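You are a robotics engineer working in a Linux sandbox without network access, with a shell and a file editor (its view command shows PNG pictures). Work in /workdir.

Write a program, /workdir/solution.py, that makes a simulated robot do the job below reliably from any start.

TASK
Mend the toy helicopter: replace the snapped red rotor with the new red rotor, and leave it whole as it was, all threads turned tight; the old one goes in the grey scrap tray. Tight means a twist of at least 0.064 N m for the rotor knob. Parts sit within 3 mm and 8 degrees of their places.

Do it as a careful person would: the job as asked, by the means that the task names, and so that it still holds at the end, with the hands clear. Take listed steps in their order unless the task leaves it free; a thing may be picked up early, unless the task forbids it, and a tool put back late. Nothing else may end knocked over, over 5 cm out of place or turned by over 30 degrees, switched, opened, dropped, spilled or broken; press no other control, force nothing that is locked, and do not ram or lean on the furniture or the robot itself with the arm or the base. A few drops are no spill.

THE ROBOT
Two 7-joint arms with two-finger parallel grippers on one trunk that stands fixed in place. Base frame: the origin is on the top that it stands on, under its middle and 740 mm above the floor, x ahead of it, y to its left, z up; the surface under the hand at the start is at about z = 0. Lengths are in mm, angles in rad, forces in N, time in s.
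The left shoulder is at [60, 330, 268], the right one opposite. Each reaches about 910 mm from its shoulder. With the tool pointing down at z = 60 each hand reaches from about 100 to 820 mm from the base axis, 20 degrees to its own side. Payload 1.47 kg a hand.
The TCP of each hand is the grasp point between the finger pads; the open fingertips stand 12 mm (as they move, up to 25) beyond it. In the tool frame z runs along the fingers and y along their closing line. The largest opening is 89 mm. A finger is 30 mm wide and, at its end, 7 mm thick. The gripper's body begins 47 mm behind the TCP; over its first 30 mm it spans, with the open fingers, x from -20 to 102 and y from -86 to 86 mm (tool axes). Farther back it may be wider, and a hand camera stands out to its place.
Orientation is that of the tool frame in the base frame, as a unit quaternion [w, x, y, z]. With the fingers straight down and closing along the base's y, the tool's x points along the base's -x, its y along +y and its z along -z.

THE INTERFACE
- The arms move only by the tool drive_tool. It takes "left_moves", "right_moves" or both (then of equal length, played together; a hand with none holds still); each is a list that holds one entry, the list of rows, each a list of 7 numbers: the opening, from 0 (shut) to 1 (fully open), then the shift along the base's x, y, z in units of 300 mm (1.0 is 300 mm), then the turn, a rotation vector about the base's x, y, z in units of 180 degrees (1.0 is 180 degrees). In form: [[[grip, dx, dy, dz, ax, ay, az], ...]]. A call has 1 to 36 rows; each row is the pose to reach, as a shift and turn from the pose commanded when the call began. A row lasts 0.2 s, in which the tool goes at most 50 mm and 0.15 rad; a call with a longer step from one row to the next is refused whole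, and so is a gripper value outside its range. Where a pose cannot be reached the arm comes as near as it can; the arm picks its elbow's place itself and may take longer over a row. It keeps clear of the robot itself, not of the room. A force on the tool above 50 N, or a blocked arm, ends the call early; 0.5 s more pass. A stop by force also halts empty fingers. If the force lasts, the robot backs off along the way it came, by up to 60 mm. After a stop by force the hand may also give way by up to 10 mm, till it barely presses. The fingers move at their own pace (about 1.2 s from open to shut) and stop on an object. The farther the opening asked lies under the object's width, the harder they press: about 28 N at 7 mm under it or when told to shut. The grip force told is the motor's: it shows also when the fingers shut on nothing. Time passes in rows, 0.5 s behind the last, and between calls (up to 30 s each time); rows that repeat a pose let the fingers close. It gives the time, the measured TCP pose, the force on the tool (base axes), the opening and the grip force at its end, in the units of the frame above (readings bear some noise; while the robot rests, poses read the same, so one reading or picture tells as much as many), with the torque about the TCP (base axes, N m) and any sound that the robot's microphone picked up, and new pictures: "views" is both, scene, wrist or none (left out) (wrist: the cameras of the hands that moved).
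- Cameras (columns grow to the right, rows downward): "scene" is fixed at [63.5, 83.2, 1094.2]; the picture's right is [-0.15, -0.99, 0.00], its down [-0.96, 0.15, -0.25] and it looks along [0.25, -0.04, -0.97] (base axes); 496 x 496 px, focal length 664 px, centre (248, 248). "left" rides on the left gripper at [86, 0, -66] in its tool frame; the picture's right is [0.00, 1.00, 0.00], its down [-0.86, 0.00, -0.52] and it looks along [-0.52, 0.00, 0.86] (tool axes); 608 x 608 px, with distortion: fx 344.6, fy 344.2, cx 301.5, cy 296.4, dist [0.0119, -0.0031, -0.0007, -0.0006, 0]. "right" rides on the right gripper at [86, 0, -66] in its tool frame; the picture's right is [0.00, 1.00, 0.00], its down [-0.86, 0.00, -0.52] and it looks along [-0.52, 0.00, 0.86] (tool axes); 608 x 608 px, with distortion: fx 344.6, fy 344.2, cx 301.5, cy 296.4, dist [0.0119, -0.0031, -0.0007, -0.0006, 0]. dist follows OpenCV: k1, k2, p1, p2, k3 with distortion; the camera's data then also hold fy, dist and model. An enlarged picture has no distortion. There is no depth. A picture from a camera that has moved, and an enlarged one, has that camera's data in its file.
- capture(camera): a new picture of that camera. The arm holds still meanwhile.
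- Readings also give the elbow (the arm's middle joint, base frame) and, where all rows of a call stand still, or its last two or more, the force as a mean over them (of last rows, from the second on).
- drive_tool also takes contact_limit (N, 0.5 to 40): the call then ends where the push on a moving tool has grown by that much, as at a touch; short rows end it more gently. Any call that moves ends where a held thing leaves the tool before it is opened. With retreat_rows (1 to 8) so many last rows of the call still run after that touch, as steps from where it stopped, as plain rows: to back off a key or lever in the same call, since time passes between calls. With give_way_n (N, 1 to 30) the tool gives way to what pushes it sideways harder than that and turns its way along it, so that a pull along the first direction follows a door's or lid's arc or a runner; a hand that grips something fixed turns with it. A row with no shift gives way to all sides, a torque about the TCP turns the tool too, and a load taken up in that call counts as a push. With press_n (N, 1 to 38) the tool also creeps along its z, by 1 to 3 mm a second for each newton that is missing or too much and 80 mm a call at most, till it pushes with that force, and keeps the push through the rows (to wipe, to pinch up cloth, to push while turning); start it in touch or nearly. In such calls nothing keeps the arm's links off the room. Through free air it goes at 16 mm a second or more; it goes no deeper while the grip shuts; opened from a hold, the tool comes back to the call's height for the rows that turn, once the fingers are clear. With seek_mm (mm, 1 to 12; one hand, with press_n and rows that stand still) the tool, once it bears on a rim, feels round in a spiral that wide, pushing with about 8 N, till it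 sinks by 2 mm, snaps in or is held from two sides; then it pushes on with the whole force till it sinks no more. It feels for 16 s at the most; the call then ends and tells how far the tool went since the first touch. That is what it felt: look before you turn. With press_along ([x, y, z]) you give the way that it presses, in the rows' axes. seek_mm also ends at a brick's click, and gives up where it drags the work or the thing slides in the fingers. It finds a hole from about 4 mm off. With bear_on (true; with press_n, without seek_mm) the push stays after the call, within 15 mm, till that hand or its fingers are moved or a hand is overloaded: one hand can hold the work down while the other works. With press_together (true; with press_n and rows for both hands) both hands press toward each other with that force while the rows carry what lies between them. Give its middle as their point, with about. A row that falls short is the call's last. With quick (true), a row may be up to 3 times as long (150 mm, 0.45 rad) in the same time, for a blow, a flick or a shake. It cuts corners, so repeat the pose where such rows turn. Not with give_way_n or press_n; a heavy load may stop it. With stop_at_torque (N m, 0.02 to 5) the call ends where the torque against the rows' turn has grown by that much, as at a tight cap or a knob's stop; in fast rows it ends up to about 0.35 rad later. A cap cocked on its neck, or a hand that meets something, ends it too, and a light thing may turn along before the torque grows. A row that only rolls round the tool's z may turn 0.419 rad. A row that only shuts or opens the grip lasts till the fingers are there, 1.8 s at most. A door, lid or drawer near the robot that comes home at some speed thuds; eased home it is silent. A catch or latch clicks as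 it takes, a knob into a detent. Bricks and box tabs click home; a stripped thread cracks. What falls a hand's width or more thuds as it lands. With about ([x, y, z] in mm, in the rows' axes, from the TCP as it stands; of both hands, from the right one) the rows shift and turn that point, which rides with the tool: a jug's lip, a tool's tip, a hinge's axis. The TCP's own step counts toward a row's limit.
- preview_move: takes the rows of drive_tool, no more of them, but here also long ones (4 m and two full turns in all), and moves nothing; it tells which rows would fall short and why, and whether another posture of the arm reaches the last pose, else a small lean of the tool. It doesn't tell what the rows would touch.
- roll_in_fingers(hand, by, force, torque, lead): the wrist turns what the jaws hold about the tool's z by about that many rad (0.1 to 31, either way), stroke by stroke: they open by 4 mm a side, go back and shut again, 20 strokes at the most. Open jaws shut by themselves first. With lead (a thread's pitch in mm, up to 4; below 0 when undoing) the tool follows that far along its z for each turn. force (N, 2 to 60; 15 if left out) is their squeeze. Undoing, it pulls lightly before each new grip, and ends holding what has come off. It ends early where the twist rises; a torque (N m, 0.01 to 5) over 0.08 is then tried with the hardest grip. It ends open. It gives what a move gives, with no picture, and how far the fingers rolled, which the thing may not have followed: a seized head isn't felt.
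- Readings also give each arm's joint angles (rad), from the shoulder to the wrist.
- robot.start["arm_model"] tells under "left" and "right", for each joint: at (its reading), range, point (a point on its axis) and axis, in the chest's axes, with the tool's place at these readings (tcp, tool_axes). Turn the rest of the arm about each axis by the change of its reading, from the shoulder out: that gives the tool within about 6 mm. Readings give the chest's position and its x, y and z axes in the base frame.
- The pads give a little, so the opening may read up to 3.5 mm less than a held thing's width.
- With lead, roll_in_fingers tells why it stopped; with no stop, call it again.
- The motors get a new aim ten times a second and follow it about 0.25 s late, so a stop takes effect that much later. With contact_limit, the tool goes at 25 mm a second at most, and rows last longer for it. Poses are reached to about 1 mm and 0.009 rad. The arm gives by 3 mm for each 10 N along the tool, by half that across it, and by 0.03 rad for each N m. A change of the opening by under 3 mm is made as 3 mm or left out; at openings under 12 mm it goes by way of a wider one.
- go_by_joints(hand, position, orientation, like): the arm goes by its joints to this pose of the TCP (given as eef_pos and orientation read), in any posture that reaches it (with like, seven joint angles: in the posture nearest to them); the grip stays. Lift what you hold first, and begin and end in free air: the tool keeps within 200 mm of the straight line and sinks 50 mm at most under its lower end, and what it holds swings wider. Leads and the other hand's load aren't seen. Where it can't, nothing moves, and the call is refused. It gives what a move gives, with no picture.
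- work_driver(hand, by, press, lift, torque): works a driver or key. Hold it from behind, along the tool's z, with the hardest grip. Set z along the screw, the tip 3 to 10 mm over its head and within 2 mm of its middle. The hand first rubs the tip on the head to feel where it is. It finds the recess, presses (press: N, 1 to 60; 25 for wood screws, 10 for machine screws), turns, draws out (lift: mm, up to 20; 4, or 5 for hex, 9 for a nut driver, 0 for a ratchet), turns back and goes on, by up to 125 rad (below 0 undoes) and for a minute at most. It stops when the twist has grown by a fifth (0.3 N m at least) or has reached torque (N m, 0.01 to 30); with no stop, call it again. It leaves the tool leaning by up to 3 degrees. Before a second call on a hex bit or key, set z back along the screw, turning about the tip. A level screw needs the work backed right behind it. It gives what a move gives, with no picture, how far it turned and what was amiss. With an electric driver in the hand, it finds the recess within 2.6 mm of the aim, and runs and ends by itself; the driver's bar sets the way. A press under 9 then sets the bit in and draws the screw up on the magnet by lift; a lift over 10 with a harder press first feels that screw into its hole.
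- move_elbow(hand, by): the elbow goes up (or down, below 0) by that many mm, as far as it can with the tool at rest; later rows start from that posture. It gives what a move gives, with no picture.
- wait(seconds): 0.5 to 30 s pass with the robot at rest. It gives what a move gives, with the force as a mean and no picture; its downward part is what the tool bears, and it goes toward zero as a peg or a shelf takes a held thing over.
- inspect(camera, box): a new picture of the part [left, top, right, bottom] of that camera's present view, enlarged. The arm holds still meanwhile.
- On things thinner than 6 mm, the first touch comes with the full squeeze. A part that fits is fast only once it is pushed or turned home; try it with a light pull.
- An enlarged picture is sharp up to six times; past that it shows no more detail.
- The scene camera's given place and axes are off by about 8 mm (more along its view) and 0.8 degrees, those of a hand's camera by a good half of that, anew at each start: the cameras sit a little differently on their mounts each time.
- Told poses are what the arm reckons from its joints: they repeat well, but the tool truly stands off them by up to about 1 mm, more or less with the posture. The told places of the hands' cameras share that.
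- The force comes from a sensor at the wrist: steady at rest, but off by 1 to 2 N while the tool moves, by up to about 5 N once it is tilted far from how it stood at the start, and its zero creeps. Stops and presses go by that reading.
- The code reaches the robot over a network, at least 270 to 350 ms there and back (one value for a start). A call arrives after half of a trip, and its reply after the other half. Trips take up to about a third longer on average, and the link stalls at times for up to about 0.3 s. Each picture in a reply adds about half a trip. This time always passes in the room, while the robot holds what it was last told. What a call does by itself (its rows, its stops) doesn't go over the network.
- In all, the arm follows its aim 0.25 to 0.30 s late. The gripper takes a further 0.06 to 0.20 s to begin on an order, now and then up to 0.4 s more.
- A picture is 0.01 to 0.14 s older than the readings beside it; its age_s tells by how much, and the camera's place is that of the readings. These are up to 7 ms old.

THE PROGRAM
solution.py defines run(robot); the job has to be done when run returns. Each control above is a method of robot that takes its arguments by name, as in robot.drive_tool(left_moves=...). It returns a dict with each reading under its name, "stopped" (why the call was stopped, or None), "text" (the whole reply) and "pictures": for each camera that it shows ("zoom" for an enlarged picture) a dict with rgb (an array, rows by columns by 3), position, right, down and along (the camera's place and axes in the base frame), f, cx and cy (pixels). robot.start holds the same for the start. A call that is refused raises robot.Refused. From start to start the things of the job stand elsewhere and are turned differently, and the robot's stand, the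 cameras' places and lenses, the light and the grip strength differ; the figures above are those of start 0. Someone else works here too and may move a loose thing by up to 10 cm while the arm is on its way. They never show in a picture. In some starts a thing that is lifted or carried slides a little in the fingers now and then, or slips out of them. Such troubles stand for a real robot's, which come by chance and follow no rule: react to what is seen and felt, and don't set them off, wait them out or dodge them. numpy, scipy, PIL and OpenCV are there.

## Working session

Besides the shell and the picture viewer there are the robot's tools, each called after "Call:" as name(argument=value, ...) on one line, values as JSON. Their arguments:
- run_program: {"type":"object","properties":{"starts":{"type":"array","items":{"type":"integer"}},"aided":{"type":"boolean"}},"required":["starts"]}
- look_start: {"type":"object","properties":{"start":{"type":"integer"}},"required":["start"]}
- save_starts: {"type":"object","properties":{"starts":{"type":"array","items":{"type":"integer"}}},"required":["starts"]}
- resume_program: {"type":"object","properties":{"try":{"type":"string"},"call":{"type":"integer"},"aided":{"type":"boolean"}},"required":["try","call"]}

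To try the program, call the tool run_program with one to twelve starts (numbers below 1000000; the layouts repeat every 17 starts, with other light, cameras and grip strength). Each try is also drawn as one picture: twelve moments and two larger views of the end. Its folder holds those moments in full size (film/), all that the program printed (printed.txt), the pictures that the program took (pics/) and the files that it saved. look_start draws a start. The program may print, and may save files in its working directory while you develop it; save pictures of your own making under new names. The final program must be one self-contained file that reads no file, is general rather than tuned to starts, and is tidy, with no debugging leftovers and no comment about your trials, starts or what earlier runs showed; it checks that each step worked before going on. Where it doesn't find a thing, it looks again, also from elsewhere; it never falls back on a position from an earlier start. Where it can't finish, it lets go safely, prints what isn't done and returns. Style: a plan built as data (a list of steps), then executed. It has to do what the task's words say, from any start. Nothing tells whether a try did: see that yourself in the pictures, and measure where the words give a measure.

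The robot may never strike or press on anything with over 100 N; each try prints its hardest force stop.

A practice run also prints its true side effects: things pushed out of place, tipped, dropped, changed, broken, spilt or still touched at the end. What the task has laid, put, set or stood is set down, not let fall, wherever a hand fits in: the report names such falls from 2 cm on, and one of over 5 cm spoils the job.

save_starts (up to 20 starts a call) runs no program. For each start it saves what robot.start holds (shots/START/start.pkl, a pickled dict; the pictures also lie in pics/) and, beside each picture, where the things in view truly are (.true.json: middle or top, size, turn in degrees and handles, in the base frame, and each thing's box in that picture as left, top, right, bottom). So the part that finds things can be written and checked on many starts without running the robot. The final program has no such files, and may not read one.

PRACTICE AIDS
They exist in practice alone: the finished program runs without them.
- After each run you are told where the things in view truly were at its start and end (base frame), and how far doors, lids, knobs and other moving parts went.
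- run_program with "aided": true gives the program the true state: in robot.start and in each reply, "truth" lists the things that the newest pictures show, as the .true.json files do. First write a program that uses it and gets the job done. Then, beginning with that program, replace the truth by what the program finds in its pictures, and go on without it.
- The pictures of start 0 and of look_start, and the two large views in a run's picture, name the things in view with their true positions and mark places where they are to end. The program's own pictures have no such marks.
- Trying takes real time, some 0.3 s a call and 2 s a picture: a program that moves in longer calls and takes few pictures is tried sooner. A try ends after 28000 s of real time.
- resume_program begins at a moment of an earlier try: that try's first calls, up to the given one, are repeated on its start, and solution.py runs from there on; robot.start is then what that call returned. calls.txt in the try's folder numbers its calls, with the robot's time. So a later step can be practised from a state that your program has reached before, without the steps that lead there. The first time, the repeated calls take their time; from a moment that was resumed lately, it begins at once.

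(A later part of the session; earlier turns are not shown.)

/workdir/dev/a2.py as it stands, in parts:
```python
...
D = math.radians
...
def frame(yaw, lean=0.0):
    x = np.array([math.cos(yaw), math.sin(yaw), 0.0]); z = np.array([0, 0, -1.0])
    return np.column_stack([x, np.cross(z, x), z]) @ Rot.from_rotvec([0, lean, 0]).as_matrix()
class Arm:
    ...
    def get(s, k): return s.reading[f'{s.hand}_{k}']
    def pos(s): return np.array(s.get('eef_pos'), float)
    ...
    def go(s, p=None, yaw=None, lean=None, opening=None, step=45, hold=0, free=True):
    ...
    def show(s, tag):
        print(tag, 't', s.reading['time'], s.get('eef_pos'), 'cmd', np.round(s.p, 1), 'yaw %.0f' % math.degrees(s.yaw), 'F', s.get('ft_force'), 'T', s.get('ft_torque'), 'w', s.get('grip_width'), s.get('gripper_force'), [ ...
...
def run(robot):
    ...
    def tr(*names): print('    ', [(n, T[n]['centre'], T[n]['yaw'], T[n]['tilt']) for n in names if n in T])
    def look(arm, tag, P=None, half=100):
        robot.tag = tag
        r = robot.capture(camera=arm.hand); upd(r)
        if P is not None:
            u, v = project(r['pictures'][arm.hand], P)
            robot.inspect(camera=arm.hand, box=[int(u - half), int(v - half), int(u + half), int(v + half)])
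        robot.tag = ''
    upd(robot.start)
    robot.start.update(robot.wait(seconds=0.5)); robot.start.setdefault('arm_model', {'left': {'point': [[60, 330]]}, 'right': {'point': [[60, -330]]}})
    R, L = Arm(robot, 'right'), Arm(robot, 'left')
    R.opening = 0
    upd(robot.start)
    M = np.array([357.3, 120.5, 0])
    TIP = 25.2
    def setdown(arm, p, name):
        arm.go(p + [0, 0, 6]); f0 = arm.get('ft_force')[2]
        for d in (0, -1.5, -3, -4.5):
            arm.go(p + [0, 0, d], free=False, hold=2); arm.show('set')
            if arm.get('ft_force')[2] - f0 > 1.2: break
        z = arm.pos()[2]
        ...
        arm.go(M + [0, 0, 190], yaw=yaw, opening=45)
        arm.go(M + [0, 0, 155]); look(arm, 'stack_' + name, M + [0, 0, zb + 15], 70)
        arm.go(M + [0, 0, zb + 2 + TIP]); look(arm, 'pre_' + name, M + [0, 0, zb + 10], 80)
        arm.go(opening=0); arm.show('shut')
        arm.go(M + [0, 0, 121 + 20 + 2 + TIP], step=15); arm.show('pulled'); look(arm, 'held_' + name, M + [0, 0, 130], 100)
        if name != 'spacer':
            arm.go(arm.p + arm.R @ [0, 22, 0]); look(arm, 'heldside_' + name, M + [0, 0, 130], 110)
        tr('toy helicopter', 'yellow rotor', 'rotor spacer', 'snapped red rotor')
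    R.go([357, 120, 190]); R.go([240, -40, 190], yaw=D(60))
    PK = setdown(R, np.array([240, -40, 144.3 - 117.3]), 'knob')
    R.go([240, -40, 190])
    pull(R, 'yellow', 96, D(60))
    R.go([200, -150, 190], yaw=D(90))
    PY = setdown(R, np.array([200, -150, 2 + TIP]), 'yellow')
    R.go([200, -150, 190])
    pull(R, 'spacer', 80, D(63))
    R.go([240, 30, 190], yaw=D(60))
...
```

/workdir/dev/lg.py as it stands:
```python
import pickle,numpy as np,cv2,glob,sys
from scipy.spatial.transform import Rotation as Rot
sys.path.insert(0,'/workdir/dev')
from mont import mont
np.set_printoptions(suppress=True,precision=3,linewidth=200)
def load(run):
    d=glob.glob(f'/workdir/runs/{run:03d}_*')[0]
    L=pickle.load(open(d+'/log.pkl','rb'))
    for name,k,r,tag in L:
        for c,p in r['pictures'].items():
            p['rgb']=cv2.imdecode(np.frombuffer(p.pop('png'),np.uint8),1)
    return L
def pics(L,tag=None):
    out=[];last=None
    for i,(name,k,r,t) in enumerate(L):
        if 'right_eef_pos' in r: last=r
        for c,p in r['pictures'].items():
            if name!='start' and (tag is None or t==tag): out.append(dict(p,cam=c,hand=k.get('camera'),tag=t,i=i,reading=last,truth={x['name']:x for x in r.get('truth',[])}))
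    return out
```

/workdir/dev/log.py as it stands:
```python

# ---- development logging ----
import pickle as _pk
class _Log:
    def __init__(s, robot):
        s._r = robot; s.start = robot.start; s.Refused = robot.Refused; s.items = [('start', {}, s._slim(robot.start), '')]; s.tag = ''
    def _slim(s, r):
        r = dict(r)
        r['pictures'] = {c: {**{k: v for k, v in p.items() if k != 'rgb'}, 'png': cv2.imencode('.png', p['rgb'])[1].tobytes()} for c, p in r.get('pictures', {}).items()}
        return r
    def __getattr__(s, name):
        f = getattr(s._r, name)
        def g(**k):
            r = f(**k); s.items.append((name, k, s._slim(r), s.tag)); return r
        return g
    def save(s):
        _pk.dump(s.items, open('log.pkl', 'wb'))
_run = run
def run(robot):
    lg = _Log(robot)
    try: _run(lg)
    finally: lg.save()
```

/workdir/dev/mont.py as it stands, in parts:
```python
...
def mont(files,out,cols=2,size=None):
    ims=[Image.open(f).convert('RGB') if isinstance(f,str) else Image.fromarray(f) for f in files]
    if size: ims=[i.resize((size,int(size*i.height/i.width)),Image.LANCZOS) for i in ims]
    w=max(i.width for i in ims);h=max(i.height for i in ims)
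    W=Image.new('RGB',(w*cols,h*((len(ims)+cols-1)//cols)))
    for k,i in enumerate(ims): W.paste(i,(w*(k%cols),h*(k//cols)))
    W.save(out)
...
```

```bash
cd /workdir; cat dev/t2.py; cat dev/t2c.py; cat tab.py; python3 tab.py; ls runs; ls runs/011*; cat dev/mont.py
```

```text
from lg import *
from vis import *
import time
L=load(10)
P=[p for p in pics(L,'cal') if p['cam']=='zoom']
V=[View(p) for p in P]
def polish(v,prof,x,blades=(),blur=0.1):
    pts,tan=outline(prof,v.eye-x,blades,0.4)
    r=minimize(lambda y:-support(v,pts,tan,y[None],blur)[0],x,method='Nelder-Mead',options=dict(xatol=.01,fatol=1e-5,initial_simplex=x+np.vstack([np.zeros(3),np.eye(3)*.2])))
    return r.x,-r.fun
X=[]
B=[(math.radians(-73),7)]
for v in V:
    x,s=fit(v,[ring(11,14,.6,3.5,.8)],[384,-108,14],free_depth=6,blades=B)
    x,s=polish(v,[ring(11,14,.6,3.5,.8)],x,B)
    print(x,round(s,3)); X.append(x)
def res(q):
    m=q[:6];T=q[6:9];sc=q[9]
    out=[]
    for p,v,x in zip(P,V,X):
        c=v.axes.T@(x+14*UP-v.eye)*sc
        w=View(p,m)
        out.append((w.eye+w.axes@c-T)/0.3)
    return np.concatenate(out+[m[:3]/6,m[3:]/0.01,[(T[2]-18)/0.5]])
r=least_squares(res,[0,0,0,0,0,0,384,-108,18,1]); print(r.x[:3],np.degrees(r.x[3:6]),r.x[6:]); print(res(r.x)[:18].reshape(-1,3)*.3)
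# geometry in each view
for v,x in zip(V[1:],X[1:]):
    def f(g):
        prof=[ring(10.5,g[0],g[1],g[2],g[3],z=14-g[0])]
        pts,tan=outline(prof,v.eye-g[4:],B,0.4)
        return -support(v,pts,tan,g[None,4:],0.08)[0]
    g0=np.array([14,.6,3.3,.75,*x])
    o=minimize(f,g0,method='Nelder-Mead',options=dict(initial_simplex=g0+np.vstack([np.zeros(7),np.eye(7)*.1]),maxfev=400))
    print(o.x,o.fun)
exec(open('t2b.py').read().replace("('none','iso','depth','both')","('none','iso')").replace("for p in P: print(p['f'],p['cx'],p['cy'])",""))
for v,x in zip(V[1:],X[1:]):
    out=[]
    for H in np.arange(13,15.6,.25):
        pts,tan=outline([ring(11,H,.6,3.5,.8,z=14-H)],v.eye-x,B,0.4)
        out.append(support(v,pts,tan,x[None],0.08)[0])
    print(np.array(out))
import json,pickle,glob
for i in range(17):
    d=pickle.load(open(f'shots/{i}/start.pkl','rb'))
    T={}
    for f in glob.glob(f'shots/{i}/pics/*.true.json'):
        for t in json.load(open(f))['things']:
            T[t['name']]=t
    print('---',i,'L',d['left_eef_pos'],'R',d['right_eef_pos'],'cam',d['pictures']['scene']['position'],d['pictures']['scene']['f'], 'sh',d['arm_model']['left']['point'][0],d['arm_model']['right']['point'][0], d['chest position'])
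    for n,t in sorted(T.items()):
        print('   ',n,t.get('centre',t.get('top')),t.get('size'),t.get('yaw'),t.get('foot_top_z'))
--- 0 L [426.6, 178.5, 285.2] R [435.7, -240.0, 336.4] cam [  63.5   83.2 1094.2] 664.1 sh [60.0, 330.0, 0.0] [60.0, -330.0, 0.0] [0.0, -0.1, 268.0]
    cream spares tray [351.0, -154.0, 7.0] [240.0, 140.0, 14.0] -81.0 [0.0, 14.0]
    grey scrap tray [347.0, 234.0, 10.0] [240.0, 140.0, 20.0] -98.0 [0.0, 20.0]
    heli tray left [347.0, 234.0, 4.0] [234.0, 134.0] -98.0 None
    helicopter leaflet [614.0, -196.0, 133.0] [420.0, 193.0, 265.0] -95.0 [0.0, 265.0]
    new red rotor [351.0, -154.0, 11.0] [172.0, 21.0, 14.0] -81.0 [4.0, 18.0]
    rotor knob [159.0, -38.0, 119.0] [28.0, 28.0, 15.0] -122.0 [111.0, 126.0]
    snapped red rotor [162.0, -23.0, 73.0] [141.0, 21.0, 14.0] -102.0 [66.0, 80.0]
    teal painting t-shirt [563.0, 170.0, 37.0] None None None
    toy helicopter [178.0, -7.0, 61.0] [162.0, 60.0, 121.0] -122.0 [0.0, 121.0]
    yellow rotor [159.0, -38.0, 103.0] [172.0, 21.0, 14.0] -14.0 [96.0, 110.0]
--- 1 L [446.1, 490.2, 327.8] R [462.2, 19.5, 359.0] cam [-94.7  24.1 780.3] 220.9 sh [60.0, 330.0, 0.0] [60.0, -330.0, 0.0] [0.0, -0.0, 268.0]
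    cream spares tray [294.0, -145.0, 7.0] [240.0, 140.0, 14.0] -99.0 [0.0, 14.0]
    grey scrap tray [276.0, 414.0, 10.0] [240.0, 140.0, 20.0] -105.0 [0.0, 20.0]
    helicopter leaflet [534.0, -175.0, 133.0] [420.0, 193.0, 265.0] -86.0 [0.0, 265.0]
    new red rotor [294.0, -145.0, 11.0] [172.0, 21.0, 14.0] -99.0 [4.0, 18.0]
    rotor knob [214.0, 77.0, 119.0] [28.0, 28.0, 15.0] -104.0 [111.0, 126.0]
    snapped red rotor [212.0, 92.0, 73.0] [141.0, 21.0, 14.0] -84.0 [66.0, 80.0]
    teal painting t-shirt [513.0, 220.0, 37.0] None None None
    toy helicopter [223.0, 113.0, 61.0] [162.0, 60.0, 121.0] -104.0 [0.0, 121.0]
    yellow rotor [214.0, 77.0, 103.0] [172.0, 21.0, 14.0] 3.0 [96.0, 110.0]
--- 2 L [444.6, 355.6, 339.6] R [508.9, -43.9, 349.0] cam [-137.3  -29.5 1067.8] 632.8 sh [60.0, 330.0, 0.0] [60.0, -330.0, 0.0] [-0.0, 0.0, 267.9]
    cream spares tray [334.0, -196.0, 7.0] [240.0, 140.0, 14.0] -92.0 [0.0, 14.0]
    grey scrap tray [374.0, 358.0, 10.0] [240.0, 140.0, 20.0] -86.0 [0.0, 20.0]
    heli tray left [374.0, 358.0, 4.0] [234.0, 134.0] -86.0 None
    helicopter leaflet [562.0, -238.0, 133.0] [420.0, 193.0, 265.0] -101.0 [0.0, 265.0]
    new red rotor [334.0, -196.0, 11.0] [172.0, 21.0, 14.0] -92.0 [4.0, 18.0]
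    rotor knob [199.0, 61.0, 119.0] [28.0, 28.0, 15.0] -143.0 [111.0, 126.0]
    snapped red rotor [208.0, 74.0, 73.0] [141.0, 21.0, 14.0] -123.0 [66.0, 80.0]
    teal painting t-shirt [563.0, 171.0, 37.0] None None None
    toy helicopter [229.0, 84.0, 61.0] [162.0, 60.0, 121.0] -143.0 [0.0, 121.0]
    yellow rotor [199.0, 61.0, 103.0] [172.0, 21.0, 14.0] -35.0 [96.0, 110.0]
--- 3 L [344.7, 308.9, 367.5] R [518.3, -28.5, 321.5] cam [  49.9  400.  1043. ] 509.7 sh [60.0, 330.0, 0.0] [60.0, -330.0, 0.0] [-0.1, 0.1, 268.3]
    cream spares tray [309.0, -196.0, 7.0] [240.0, 140.0, 14.0] -88.0 [0.0, 14.0]
    grey scrap tray [277.0, 375.0, 10.0] [240.0, 140.0, 20.0] -56.0 [0.0, 20.0]
    heli tray left [277.0, 375.0, 4.0] [234.0, 134.0] -56.0 None
    helicopter leaflet [552.0, -195.0, 133.0] [420.0, 193.0, 265.0] -99.0 [0.0, 265.0]
    new red rotor [309.0, -196.0, 11.0] [172.0, 21.0, 14.0] -88.0 [4.0, 18.0]
    rotor knob [225.0, 58.0, 119.0] [28.0, 28.0, 15.0] -97.0 [111.0, 126.0]
    rotor spacer [225.0, 58.0, 88.0] [18.0, 17.0, 16.0] -97.0 [80.0, 96.0]
    snapped red rotor [221.0, 73.0, 73.0] [141.0, 21.0, 14.0] -77.0 [66.0, 80.0]
    teal painting t-shirt [513.0, 221.0, 37.0] None None None
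    toy helicopter [229.0, 95.0, 61.0] [162.0, 60.0, 121.0] -97.0 [0.0, 121.0]
    yellow rotor [225.0, 58.0, 103.0] [172.0, 21.0, 14.0] 11.0 [96.0, 110.0]
--- 4 L [384.1, 470.7, 322.3] R [391.3, 7.4, 386.2] cam [  19.6   39.2 1086. ] 444.3 sh [60.0, 330.0, 0.0] [60.0, -330.0, 0.0] [0.1, -0.1, 267.9]
    cream spares tray [363.0, -134.0, 7.0] [240.0, 140.0, 14.0] -89.0 [0.0, 14.0]
    grey scrap tray [344.0, 447.0, 10.0] [240.0, 140.0, 20.0] -93.0 [0.0, 20.0]
    heli tray left [344.0, 447.0, 4.0] [234.0, 134.0] -93.0 None
    helicopter leaflet [597.0, -65.0, 133.0] [420.0, 193.0, 265.0] -86.0 [0.0, 265.0]
    new red rotor [363.0, -134.0, 11.0] [172.0, 21.0, 14.0] -89.0 [4.0, 18.0]
    rotor knob [256.0, 128.0, 119.0] [28.0, 28.0, 15.0] -141.0 [111.0, 126.0]
    rotor spacer [256.0, 128.0, 88.0] [18.0, 17.0, 16.0] -141.0 [80.0, 96.0]
    snapped red rotor [264.0, 141.0, 73.0] [141.0, 21.0, 14.0] -121.0 [66.0, 80.0]
    teal painting t-shirt [563.0, 270.0, 37.0] None None None
    toy helicopter [285.0, 151.0, 61.0] [162.0, 60.0, 121.0] -141.0 [0.0, 121.0]
    yellow rotor [256.0, 128.0, 103.0] [172.0, 21.0, 14.0] -33.0 [96.0, 110.0]
--- 5 L [418.0, 441.9, 344.4] R [501.8, -6.4, 287.9] cam [ -29.4   61.9 1093.3] 562.8 sh [60.0, 330.0, 0.0] [60.0, -330.0, 0.0] [-0.0, 0.1, 267.9]
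    cream spares tray [355.0, -229.0, 7.0] [240.0, 140.0, 14.0] -74.0 [0.0, 14.0]
    grey scrap tray [314.0, 368.0, 10.0] [240.0, 140.0, 20.0] -80.0 [0.0, 20.0]
    heli tray left [314.0, 368.0, 4.0] [234.0, 134.0] -80.0 None
    helicopter leaflet [575.0, -166.0, 133.0] [420.0, 193.0, 265.0] -89.0 [0.0, 265.0]
    new red rotor [355.0, -229.0, 11.0] [172.0, 21.0, 14.0] -74.0 [4.0, 18.0]
    rotor knob [223.0, 93.0, 119.0] [28.0, 28.0, 15.0] -41.0 [111.0, 126.0]
    snapped red rotor [208.0, 98.0, 73.0] [141.0, 21.0, 14.0] -21.0 [66.0, 80.0]
    teal painting t-shirt [563.0, 171.0, 37.0] None None None
    toy helicopter [195.0, 117.0, 61.0] [162.0, 60.0, 121.0] -41.0 [0.0, 121.0]
    yellow rotor [223.0, 93.0, 103.0] [172.0, 21.0, 14.0] 67.0 [96.0, 110.0]
--- 6 L [442.2, 474.2, 336.0] R [462.1, -26.0, 294.7] cam [  43.7 -713.1  554.2] 617.8 sh [60.0, 330.0, 0.0] [60.0, -330.0, 0.0] [0.3, -0.1, 268.0]
    cream spares tray [248.0, -143.0, 7.0] [240.0, 140.0, 14.0] -90.0 [0.0, 14.0]
    grey scrap tray [269.0, 405.0, 10.0] [240.0, 140.0, 20.0] -101.0 [0.0, 20.0]
    heli tray left [269.0, 405.0, 4.0] [234.0, 134.0] -101.0 None
    helicopter leaflet [496.0, -155.0, 133.0] [420.0, 193.0, 265.0] -87.0 [0.0, 265.0]
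    new red rotor [248.0, -143.0, 11.0] [172.0, 21.0, 14.0] -90.0 [4.0, 18.0]
    rotor knob [259.0, 93.0, 119.0] [28.0, 28.0, 15.0] -94.0 [111.0, 126.0]
    rotor spacer [259.0, 93.0, 88.0] [18.0, 17.0, 16.0] -94.0 [80.0, 96.0]
    snapped red rotor [255.0, 107.0, 73.0] [141.0, 21.0, 14.0] -74.0 [66.0, 80.0]
    teal painting t-shirt [463.0, 270.0, 37.0] None None None
    toy helicopter [262.0, 129.0, 61.0] [162.0, 60.0, 121.0] -94.0 [0.0, 121.0]
    yellow rotor [259.0, 93.0, 103.0] [172.0, 21.0, 14.0] 14.0 [96.0, 110.0]
--- 7 L [317.5, -44.4, 389.6] R [365.9, -389.6, 309.1] cam [ -229.7 -1217.5   809.6] 681.4 sh [60.0, 330.0, 0.0] [60.0, -330.0, 0.0] [-0.0, -0.1, 268.1]
    cream spares tray [236.0, -415.0, 7.0] [240.0, 140.0, 14.0] -112.0 [0.0, 14.0]
    grey scrap tray [199.0, 146.0, 10.0] [240.0, 140.0, 20.0] -78.0 [0.0, 20.0]
    heli tray left [199.0, 146.0, 4.0] [234.0, 134.0] -78.0 None
    helicopter leaflet [503.0, -425.0, 133.0] [420.0, 193.0, 265.0] -90.0 [0.0, 265.0]
    new red rotor [236.0, -415.0, 11.0] [172.0, 21.0, 14.0] -112.0 [4.0, 18.0]
    rotor knob [194.0, -210.0, 119.0] [28.0, 28.0, 15.0] -107.0 [111.0, 126.0]
    rotor spacer [194.0, -210.0, 88.0] [18.0, 17.0, 16.0] -107.0 [80.0, 96.0]
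    snapped red rotor [193.0, -195.0, 73.0] [141.0, 21.0, 14.0] -87.0 [66.0, 80.0]
    teal painting t-shirt [463.0, -30.0, 37.0] None None None
    toy helicopter [204.0, -175.0, 61.0] [162.0, 60.0, 121.0] -107.0 [0.0, 121.0]
    yellow rotor [194.0, -210.0, 103.0] [172.0, 21.0, 14.0] 1.0 [96.0, 110.0]
--- 8 L [363.8, 145.0, 318.4] R [371.2, -125.1, 374.0] cam [ 165.9 -802.3  651. ] 618.7 sh [60.0, 330.0, 0.0] [60.0, -330.0, 0.0] [-0.0, -0.1, 267.9]
    cream spares tray [279.0, -242.0, 7.0] [240.0, 140.0, 14.0] -99.0 [0.0, 14.0]
    grey scrap tray [298.0, 309.0, 10.0] [240.0, 140.0, 20.0] -76.0 [0.0, 20.0]
    heli tray left [298.0, 309.0, 4.0] [234.0, 134.0] -76.0 None
    helicopter leaflet [538.0, -215.0, 133.0] [420.0, 193.0, 265.0] -83.0 [0.0, 265.0]
    new red rotor [279.0, -242.0, 11.0] [172.0, 21.0, 14.0] -99.0 [4.0, 18.0]
    rotor knob [168.0, -19.0, 119.0] [28.0, 28.0, 15.0] -122.0 [111.0, 126.0]
    rotor spacer [168.0, -19.0, 88.0] [18.0, 17.0, 16.0] -122.0 [80.0, 96.0]
    snapped red rotor [171.0, -4.0, 73.0] [141.0, 21.0, 14.0] -102.0 [66.0, 80.0]
    teal painting t-shirt [513.0, 120.0, 37.0] None None None
    toy helicopter [187.0, 13.0, 61.0] [162.0, 60.0, 121.0] -122.0 [0.0, 121.0]
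    yellow rotor [168.0, -19.0, 103.0] [172.0, 21.0, 14.0] -14.0 [96.0, 110.0]
--- 9 L [394.6, 470.9, 382.0] R [390.0, 33.3, 330.7] cam [-119.1  104.5 1064.8] 660.6 sh [60.0, 330.0, 0.0] [60.0, -330.0, 0.0] [0.0, -0.1, 268.0]
    cream spares tray [351.0, -71.0, 7.0] [240.0, 140.0, 14.0] -80.0 [0.0, 14.0]
    grey scrap tray [334.0, 443.0, 10.0] [240.0, 140.0, 20.0] -74.0 [0.0, 20.0]
    heli tray left [334.0, 443.0, 4.0] [234.0, 134.0] -74.0 None
    helicopter leaflet [619.0, -69.0, 133.0] [420.0, 193.0, 265.0] -87.0 [0.0, 265.0]
    new red rotor [351.0, -71.0, 11.0] [172.0, 21.0, 14.0] -80.0 [4.0, 18.0]
    rotor knob [227.0, 162.0, 119.0] [28.0, 28.0, 15.0] -103.0 [111.0, 126.0]
    snapped red rotor [225.0, 178.0, 73.0] [141.0, 21.0, 14.0] -83.0 [66.0, 80.0]
    teal painting t-shirt [563.0, 270.0, 37.0] None None None
    toy helicopter [236.0, 198.0, 61.0] [162.0, 60.0, 121.0] -103.0 [0.0, 121.0]
    yellow rotor [228.0, 162.0, 103.0] [172.0, 21.0, 14.0] 5.0 [96.0, 110.0]
--- 10 L [347.9, 386.3, 335.2] R [318.5, 33.6, 381.9] cam [ -68.1  172.  1091.8] 681.4 sh [60.0, 330.0, 0.0] [60.0, -330.0, 0.0] [0.1, -0.0, 267.9]
    cream spares tray [345.0, -62.0, 7.0] [240.0, 140.0, 14.0] -109.0 [0.0, 14.0]
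    grey scrap tray [362.0, 433.0, 10.0] [240.0, 140.0, 20.0] -104.0 [0.0, 20.0]
    heli tray left [362.0, 433.0, 4.0] [234.0, 134.0] -104.0 None
    helicopter leaflet [576.0, -157.0, 133.0] [420.0, 193.0, 265.0] -93.0 [0.0, 265.0]
    new red rotor [345.0, -62.0, 11.0] [172.0, 21.0, 14.0] -109.0 [4.0, 18.0]
    rotor knob [272.0, 150.0, 119.0] [28.0, 28.0, 15.0] -73.0 [111.0, 126.0]
    rotor spacer [272.0, 150.0, 88.0] [18.0, 17.0, 16.0] -73.0 [80.0, 96.0]
    snapped red rotor [262.0, 162.0, 73.0] [141.0, 21.0, 14.0] -53.0 [66.0, 80.0]
    teal painting t-shirt [563.0, 270.0, 37.0] None None None
    toy helicopter [261.0, 185.0, 61.0] [162.0, 60.0, 121.0] -73.0 [0.0, 121.0]
    yellow rotor [272.0, 150.0, 103.0] [172.0, 21.0, 14.0] 35.0 [96.0, 110.0]
--- 11 L [375.8, 470.7, 335.0] R [387.1, 57.7, 316.5] cam [  47.7 -657.5  653.3] 674.6 sh [60.0, 330.0, 0.0] [60.0, -330.0, 0.0] [0.0, 0.0, 267.9]
    cream spares tray [292.0, -210.0, 7.0] [240.0, 140.0, 14.0] -96.0 [0.0, 14.0]
    grey scrap tray [259.0, 368.0, 10.0] [240.0, 140.0, 20.0] -84.0 [0.0, 20.0]
    heli tray left [259.0, 368.0, 4.0] [234.0, 134.0] -84.0 None
    helicopter leaflet [513.0, -143.0, 133.0] [420.0, 193.0, 265.0] -94.0 [0.0, 265.0]
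    new red rotor [292.0, -210.0, 11.0] [172.0, 21.0, 14.0] -96.0 [4.0, 18.0]
    rotor knob [243.0, 135.0, 119.0] [28.0, 28.0, 15.0] -156.0 [111.0, 126.0]
    rotor spacer [243.0, 135.0, 88.0] [18.0, 17.0, 16.0] -156.0 [80.0, 96.0]
    snapped red rotor [254.0, 146.0, 73.0] [141.0, 21.0, 14.0] -136.0 [66.0, 80.0]
    teal painting t-shirt [513.0, 220.0, 37.0] None None None
    toy helicopter [277.0, 150.0, 61.0] [162.0, 60.0, 121.0] -156.0 [0.0, 121.0]
    yellow rotor [243.0, 135.0, 103.0] [172.0, 21.0, 14.0] -48.0 [96.0, 110.0]
--- 12 L [395.8, 481.4, 373.9] R [506.4, 17.2, 311.2] cam [7.0000e-01 3.0140e+02 1.0826e+03] 507.3 sh [60.0, 330.0, 0.0] [60.0, -330.0, 0.0] [-0.1, 0.1, 268.1]
    cream spares tray [358.0, -123.0, 7.0] [240.0, 140.0, 14.0] -101.0 [0.0, 14.0]
    grey scrap tray [304.0, 484.0, 10.0] [240.0, 140.0, 20.0] -83.0 [0.0, 20.0]
    heli tray left [304.0, 484.0, 4.0] [234.0, 134.0] -83.0 None
    helicopter leaflet [572.0, -114.0, 133.0] [420.0, 193.0, 265.0] -91.0 [0.0, 265.0]
    new red rotor [358.0, -123.0, 11.0] [172.0, 21.0, 14.0] -101.0 [4.0, 18.0]
    rotor knob [314.0, 115.0, 119.0] [28.0, 28.0, 15.0] -112.0 [111.0, 126.0]
    snapped red rotor [314.0, 131.0, 73.0] [141.0, 21.0, 14.0] -92.0 [66.0, 80.0]
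    teal painting t-shirt [563.0, 271.0, 37.0] None None None
    toy helicopter [327.0, 149.0, 61.0] [162.0, 60.0, 121.0] -112.0 [0.0, 121.0]
    yellow rotor [314.0, 115.0, 103.0] [172.0, 21.0, 14.0] -4.0 [96.0, 110.0]
--- 13 L [333.7, 319.6, 361.8] R [390.2, -34.3, 280.1] cam [-168.6  558.   906.7] 681.4 sh [60.0, 330.0, 0.0] [60.0, -330.0, 0.0] [0.0, -0.0, 267.8]
    cream spares tray [306.0, -100.0, 7.0] [240.0, 140.0, 14.0] -91.0 [0.0, 14.0]
    grey scrap tray [321.0, 425.0, 10.0] [240.0, 140.0, 20.0] -99.0 [0.0, 20.0]
    heli tray left [321.0, 425.0, 4.0] [234.0, 134.0] -99.0 None
    helicopter leaflet [536.0, -139.0, 133.0] [420.0, 193.0, 265.0] -88.0 [0.0, 265.0]
    new red rotor [306.0, -100.0, 11.0] [172.0, 21.0, 14.0] -91.0 [4.0, 18.0]
    rotor knob [344.0, 95.0, 119.0] [28.0, 28.0, 15.0] -69.0 [111.0, 126.0]
    rotor spacer [344.0, 95.0, 88.0] [18.0, 17.0, 16.0] -69.0 [80.0, 96.0]
    snapped red rotor [334.0, 107.0, 73.0] [141.0, 21.0, 14.0] -49.0 [66.0, 80.0]
    teal painting t-shirt [513.0, 220.0, 37.0] None None None
    toy helicopter [330.0, 130.0, 61.0] [162.0, 60.0, 121.0] -69.0 [0.0, 121.0]
    yellow rotor [344.0, 95.0, 103.0] [172.0, 21.0, 14.0] 39.0 [96.0, 110.0]
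--- 14 L [414.6, 488.8, 321.2] R [387.5, 60.1, 346.1] cam [ -52.9  -34.3 1074.2] 599.5 sh [60.0, 330.0, 0.0] [60.0, -330.0, 0.0] [-0.1, 0.1, 267.9]
    cream spares tray [320.0, -52.0, 7.0] [240.0, 140.0, 14.0] -91.0 [0.0, 14.0]
    grey scrap tray [325.0, 452.0, 10.0] [240.0, 140.0, 20.0] -97.0 [0.0, 20.0]
    heli tray left [325.0, 452.0, 4.0] [234.0, 134.0] -97.0 None
    helicopter leaflet [514.0, -101.0, 133.0] [420.0, 193.0, 265.0] -93.0 [0.0, 265.0]
    new red rotor [320.0, -52.0, 11.0] [172.0, 21.0, 14.0] -91.0 [4.0, 18.0]
    rotor knob [230.0, 138.0, 119.0] [28.0, 28.0, 15.0] -166.0 [111.0, 126.0]
    rotor spacer [230.0, 138.0, 88.0] [18.0, 17.0, 16.0] -166.0 [80.0, 96.0]
    snapped red rotor [243.0, 147.0, 73.0] [141.0, 21.0, 14.0] -146.0 [66.0, 80.0]
    teal painting t-shirt [513.0, 271.0, 37.0] None None None
    toy helicopter [266.0, 147.0, 61.0] [162.0, 60.0, 121.0] -166.0 [0.0, 121.0]
    yellow rotor [230.0, 138.0, 103.0] [172.0, 21.0, 14.0] -58.0 [96.0, 110.0]
--- 15 L [422.1, 487.8, 321.9] R [386.5, 63.7, 333.5] cam [ -87.7  153.4 1104.6] 610.5 sh [60.0, 330.0, 0.0] [60.0, -330.0, 0.0] [-0.0, 0.0, 268.0]
    cream spares tray [287.0, -114.0, 7.0] [240.0, 140.0, 14.0] -84.0 [0.0, 14.0]
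    grey scrap tray [243.0, 477.0, 10.0] [240.0, 140.0, 20.0] -64.0 [0.0, 20.0]
    helicopter leaflet [519.0, -70.0, 133.0] [420.0, 193.0, 265.0] -88.0 [0.0, 265.0]
    new red rotor [287.0, -114.0, 11.0] [172.0, 21.0, 14.0] -84.0 [4.0, 18.0]
    rotor knob [183.0, 81.0, 119.0] [28.0, 28.0, 15.0] -64.0 [111.0, 126.0]
    snapped red rotor [172.0, 91.0, 73.0] [141.0, 21.0, 14.0] -44.0 [66.0, 80.0]
    teal painting t-shirt [463.0, 271.0, 37.0] None None None
    toy helicopter [167.0, 114.0, 61.0] [162.0, 60.0, 121.0] -64.0 [0.0, 121.0]
    yellow rotor [183.0, 81.0, 103.0] [172.0, 21.0, 14.0] 44.0 [96.0, 110.0]
--- 16 L [385.8, 320.0, 296.1] R [522.2, -13.7, 294.2] cam [ -39.3  146.2 1031.7] 541.1 sh [60.0, 330.0, 0.0] [60.0, -330.0, 0.0] [0.1, -0.1, 268.1]
    cream spares tray [384.0, -108.0, 7.0] [240.0, 140.0, 14.0] -73.0 [0.0, 14.0]
    grey scrap tray [338.0, 392.0, 10.0] [240.0, 140.0, 20.0] -108.0 [0.0, 20.0]
    heli tray left [338.0, 392.0, 4.0] [234.0, 134.0] -108.0 None
    helicopter leaflet [620.0, -117.0, 133.0] [420.0, 193.0, 265.0] -94.0 [0.0, 265.0]
    new red rotor [384.0, -108.0, 11.0] [172.0, 21.0, 14.0] -73.0 [4.0, 18.0]
    rotor knob [357.0, 121.0, 119.0] [28.0, 28.0, 15.0] -62.0 [111.0, 126.0]
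    rotor spacer [357.0, 121.0, 88.0] [18.0, 17.0, 16.0] -62.0 [80.0, 96.0]
    snapped red rotor [345.0, 131.0, 73.0] [141.0, 21.0, 14.0] -42.0 [66.0, 80.0]
    teal painting t-shirt [563.0, 271.0, 37.0] None None None
    toy helicopter [340.0, 154.0, 61.0] [162.0, 60.0, 121.0] -62.0 [0.0, 121.0]
    yellow rotor [357.0, 121.0, 103.0] [172.0, 21.0, 14.0] 46.0 [96.0, 110.0]
002_start1
003_start16
004_start16
005_start16
006_start16
007_start16
008_start16
009_start16
010_start16
011_start16
calls.txt
film
film.png
log.pkl
pics
printed.txt
solution.py
import sys
from PIL import Image
def mont(files,out,cols=2,size=None):
    ims=[Image.open(f).convert('RGB') if isinstance(f,str) else Image.fromarray(f) for f in files]
    if size: ims=[i.resize((size,int(size*i.height/i.width)),Image.LANCZOS) for i in ims]
    w=max(i.width for i in ims);h=max(i.height for i in ims)
    W=Image.new('RGB',(w*cols,h*((len(ims)+cols-1)//cols)))
    for k,i in enumerate(ims): W.paste(i,(w*(k%cols),h*(k//cols)))
    W.save(out)
if __name__=='__main__':
    mont(sys.argv[4:],sys.argv[1],int(sys.argv[2]),int(sys.argv[3]) or None)
```

View /workdir/start0/pics/000_scene.png

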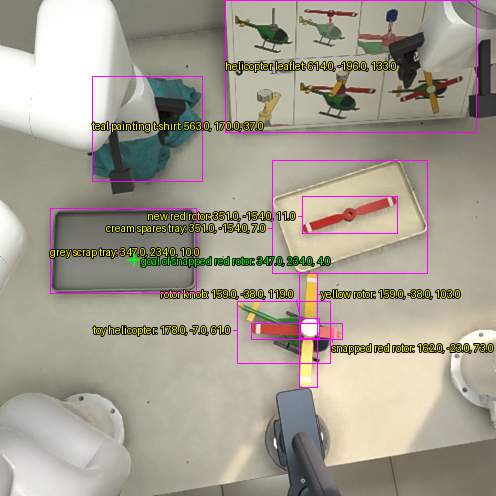

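```bash
cd /workdir/dev; cat > v1.py <<'E'
from lg import *
L=load(10); P=pics(L)
print([(p['tag'],p['cam']) for p in P])
L2=load(11); P2=pics(L2)
print([(p['tag'],p['cam']) for p in P2])
mont([p['rgb'] for p in P if p['tag'] in('lsurvey','survey','knob_far') and p['cam']!='zoom']+[p['rgb'] for p in P2 if p['tag'] in('parked','scrap') and p['cam']!='zoom']+[p['rgb'] for p in P2 if p['tag'] in('bare',) and p['cam']!='zoom'][:1],'/tmp/a.png',3,560)
mont([p['rgb'] for p in P2 if p['cam']=='zoom'],'/tmp/b.png',6,300)
E
python3 v1.py
```

```text
[('lsurvey', 'left'), ('survey', 'right'), ('cal', 'right'), ('cal', 'zoom'), ('cal', 'right'), ('cal', 'zoom'), ('cal', 'right'), ('cal', 'zoom'), ('cal', 'right'), ('cal', 'zoom'), ('cal', 'right'), ('cal', 'zoom'), ('cal', 'right'), ('cal', 'zoom'), ('knob_far', 'right'), ('knob_far', 'zoom'), ('lifted', 'right'), ('lifted', 'right'), ('lifted', 'right'), ('lifted', 'right'), ('lifted', 'right'), ('lifted', 'right'), ('lifted', 'right'), ('lifted', 'right'), ('lifted', 'right'), ('knob_up', 'right'), ('knob_up', 'zoom')]
[('set_knob', 'right'), ('set_knob', 'zoom'), ('table_knob', 'right'), ('table_knob', 'zoom'), ('stack_yellow', 'right'), ('stack_yellow', 'zoom'), ('pre_yellow', 'right'), ('pre_yellow', 'zoom'), ('held_yellow', 'right'), ('held_yellow', 'zoom'), ('heldside_yellow', 'right'), ('heldside_yellow', 'zoom'), ('set_yellow', 'right'), ('set_yellow', 'zoom'), ('table_yellow', 'right'), ('table_yellow', 'zoom'), ('stack_spacer', 'right'), ('stack_spacer', 'zoom'), ('pre_spacer', 'right'), ('pre_spacer', 'zoom'), ('held_spacer', 'right'), ('held_spacer', 'zoom'), ('set_spacer', 'right'), ('set_spacer', 'zoom'), ('table_spacer', 'right'), ('table_spacer', 'zoom'), ('parked', 'right'), ('stack_old', 'left'), ('stack_old', 'zoom'),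 ('pre_old', 'left'), ('pre_old', 'zoom'), ('held_old', 'left'), ('held_old', 'zoom'), ('heldside_old', 'left'), ('heldside_old', 'zoom'), ('set_old', 'left'), ('set_old', 'zoom'), ('table_old', 'left'), ('table_old', 'zoom'), ('scrap', 'left'), ('bare', 'right'), ('bare', 'zoom'), ('bare', 'right'), ('bare', 'zoom')]
```

View /tmp/a.png

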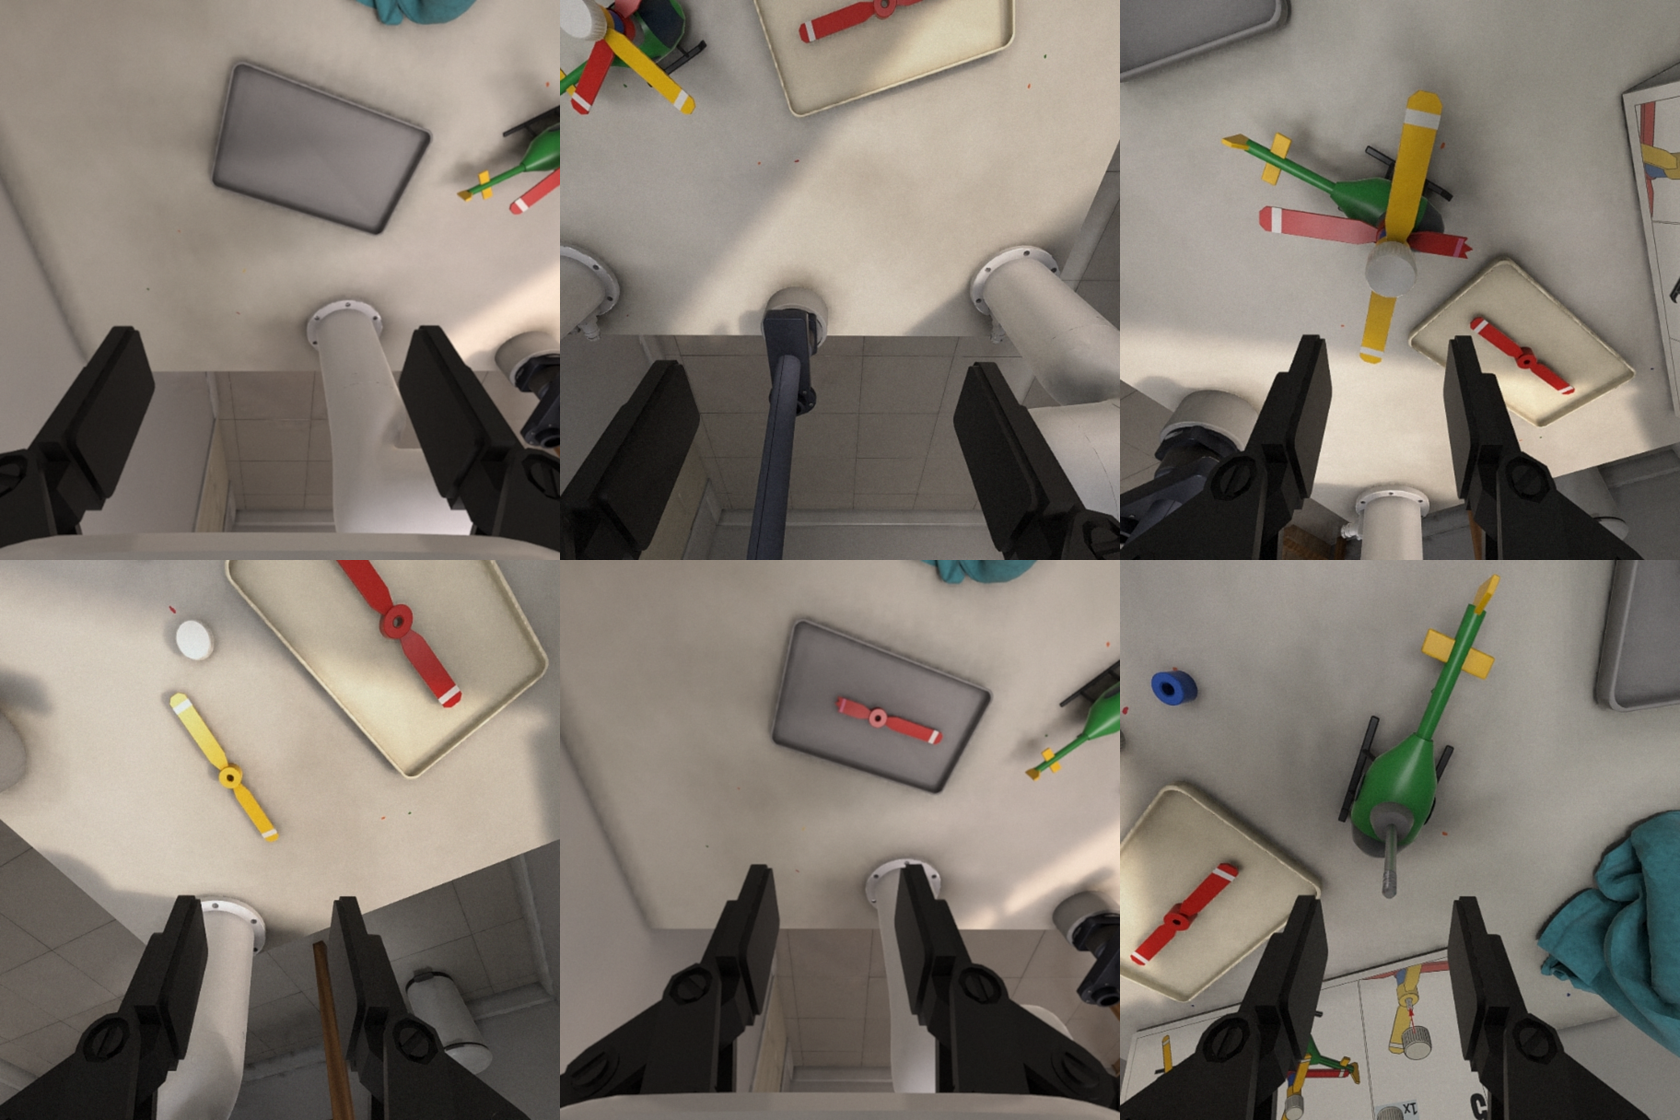

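View /tmp/b.png

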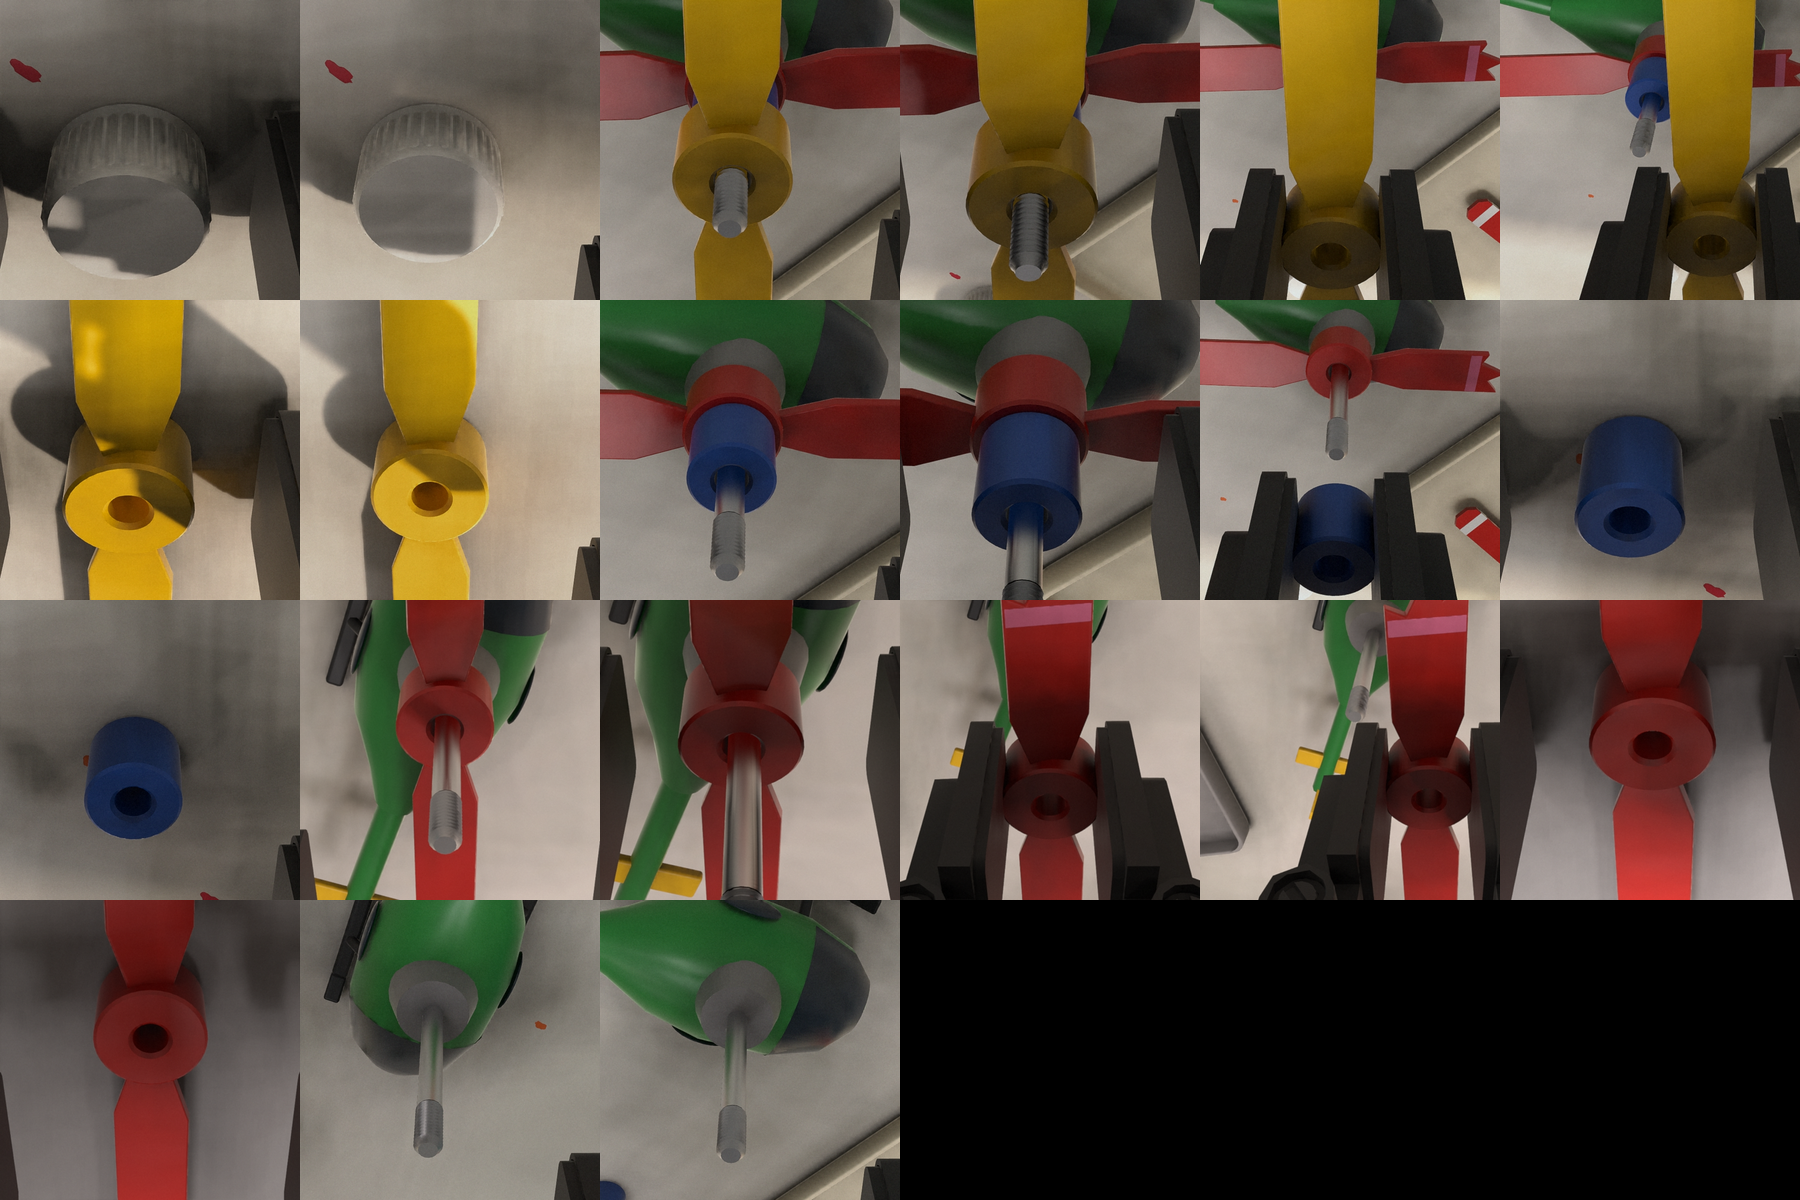

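```bash
cd /workdir; tail -5 runs/011*/calls.txt; cd dev; python3 - <<'E'
src=open('a2.py').read()
head=src[:src.index("    R.go([357, 120, 190]); R.go([240, -40, 190]")]
head=head.replace("    R.opening = 0\n","    R.opening = 45\n")
body='''
    def pick(name, p, zb, yaw):
        R.go([R.p[0], R.p[1], 200]); R.go([p[0], p[1], 200], yaw=yaw, opening=45)
        R.go([p[0], p[1], zb + 70]); look(R, 'near_' + name, [p[0], p[1], zb + 10], 60)
        c = T[name]['centre']; p = np.array([c[0], c[1], zb + 2 + TIP])
        R.go(p); R.go(opening=0); R.show('shut'); look(R, 'shut_' + name, p - [0, 0, 18], 80)
        R.go([p[0], p[1], 165]); R.go(M + [0, 0, 165], yaw=yaw)
    def fit(name, zb, yaw, offs):
        R.go(M + [0, 0, 160], yaw=yaw); look(R, 'over_' + name, M + [0, 0, 138], 90); tr(name, 'toy helicopter')
        for off in offs:
            o = frame(yaw) @ np.array([off[0], off[1], 0])
            R.go(M + o + [0, 0, 121.2 + 27.2 + 4], hold=2); R.show('above %s' % (off,))
            for d in (0, 2, 4, 6, 8):
                R.go(M + o + [0, 0, 121.2 + 27.2 - d], free=False, hold=2); R.show('d%d' % d)
            look(R, 'in_' + name); tr(name, 'toy helicopter')
            if off != offs[-1]: R.go(M + o + [0, 0, 160], step=8)
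        R.go(M + [0, 0, zb + 27.2 + 4], step=12, free=False, hold=2); R.show('near')
        f0 = R.get('ft_force')[2]
        for d in (0, -1.5, -3, -4.5):
            R.go(M + [0, 0, zb + 27.2 + d], free=False, hold=2); R.show('set')
            if R.get('ft_force')[2] - f0 > 1.5: break
        R.go([M[0], M[1], R.pos()[2]], free=False); R.go(opening=45); R.go(M + [0, 0, 160]); look(R, 'on_' + name, M + [0, 0, zb + 15], 70); tr(name, 'toy helicopter')
    pick('new red rotor', [384, -108], 4, D(107))
    fit('new red rotor', 66, D(153), [(0, 0)])
    pick('rotor spacer', [240, 30], 0, D(60))
    fit('rotor spacer', 80, D(63), [(3, 0), (2, 0), (0, 0)])
    pick('yellow rotor', [200, -150], 0, D(90))
    fit('yellow rotor', 96, D(61), [(0, 0)])
    pick('rotor knob', [240, -40], 0, D(60))
    R.go(M + [0, 0, 160], yaw=D(106)); look(R, 'over_knob', M + [0, 0, 138], 90); tr('rotor knob', 'toy helicopter', 'yellow rotor', 'new red rotor')
'''
open('a3.py','w').write(head+body)
E
cat a3.py log.py > ../solution.py
```

```text
185 292.2 s drive_tool
186 293.3 s drive_tool
187 293.7 s capture
188 294.3 s inspect
189 296.3 s drive_tool
```

Call:
resume_program(try="011", call=189, aided=true)

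```text
refused: try: one of 003_start16, 004_start16, 005_start16, 006_start16, 007_start16, 008_start16, 009_start16, 010_start16, 011_start16
```

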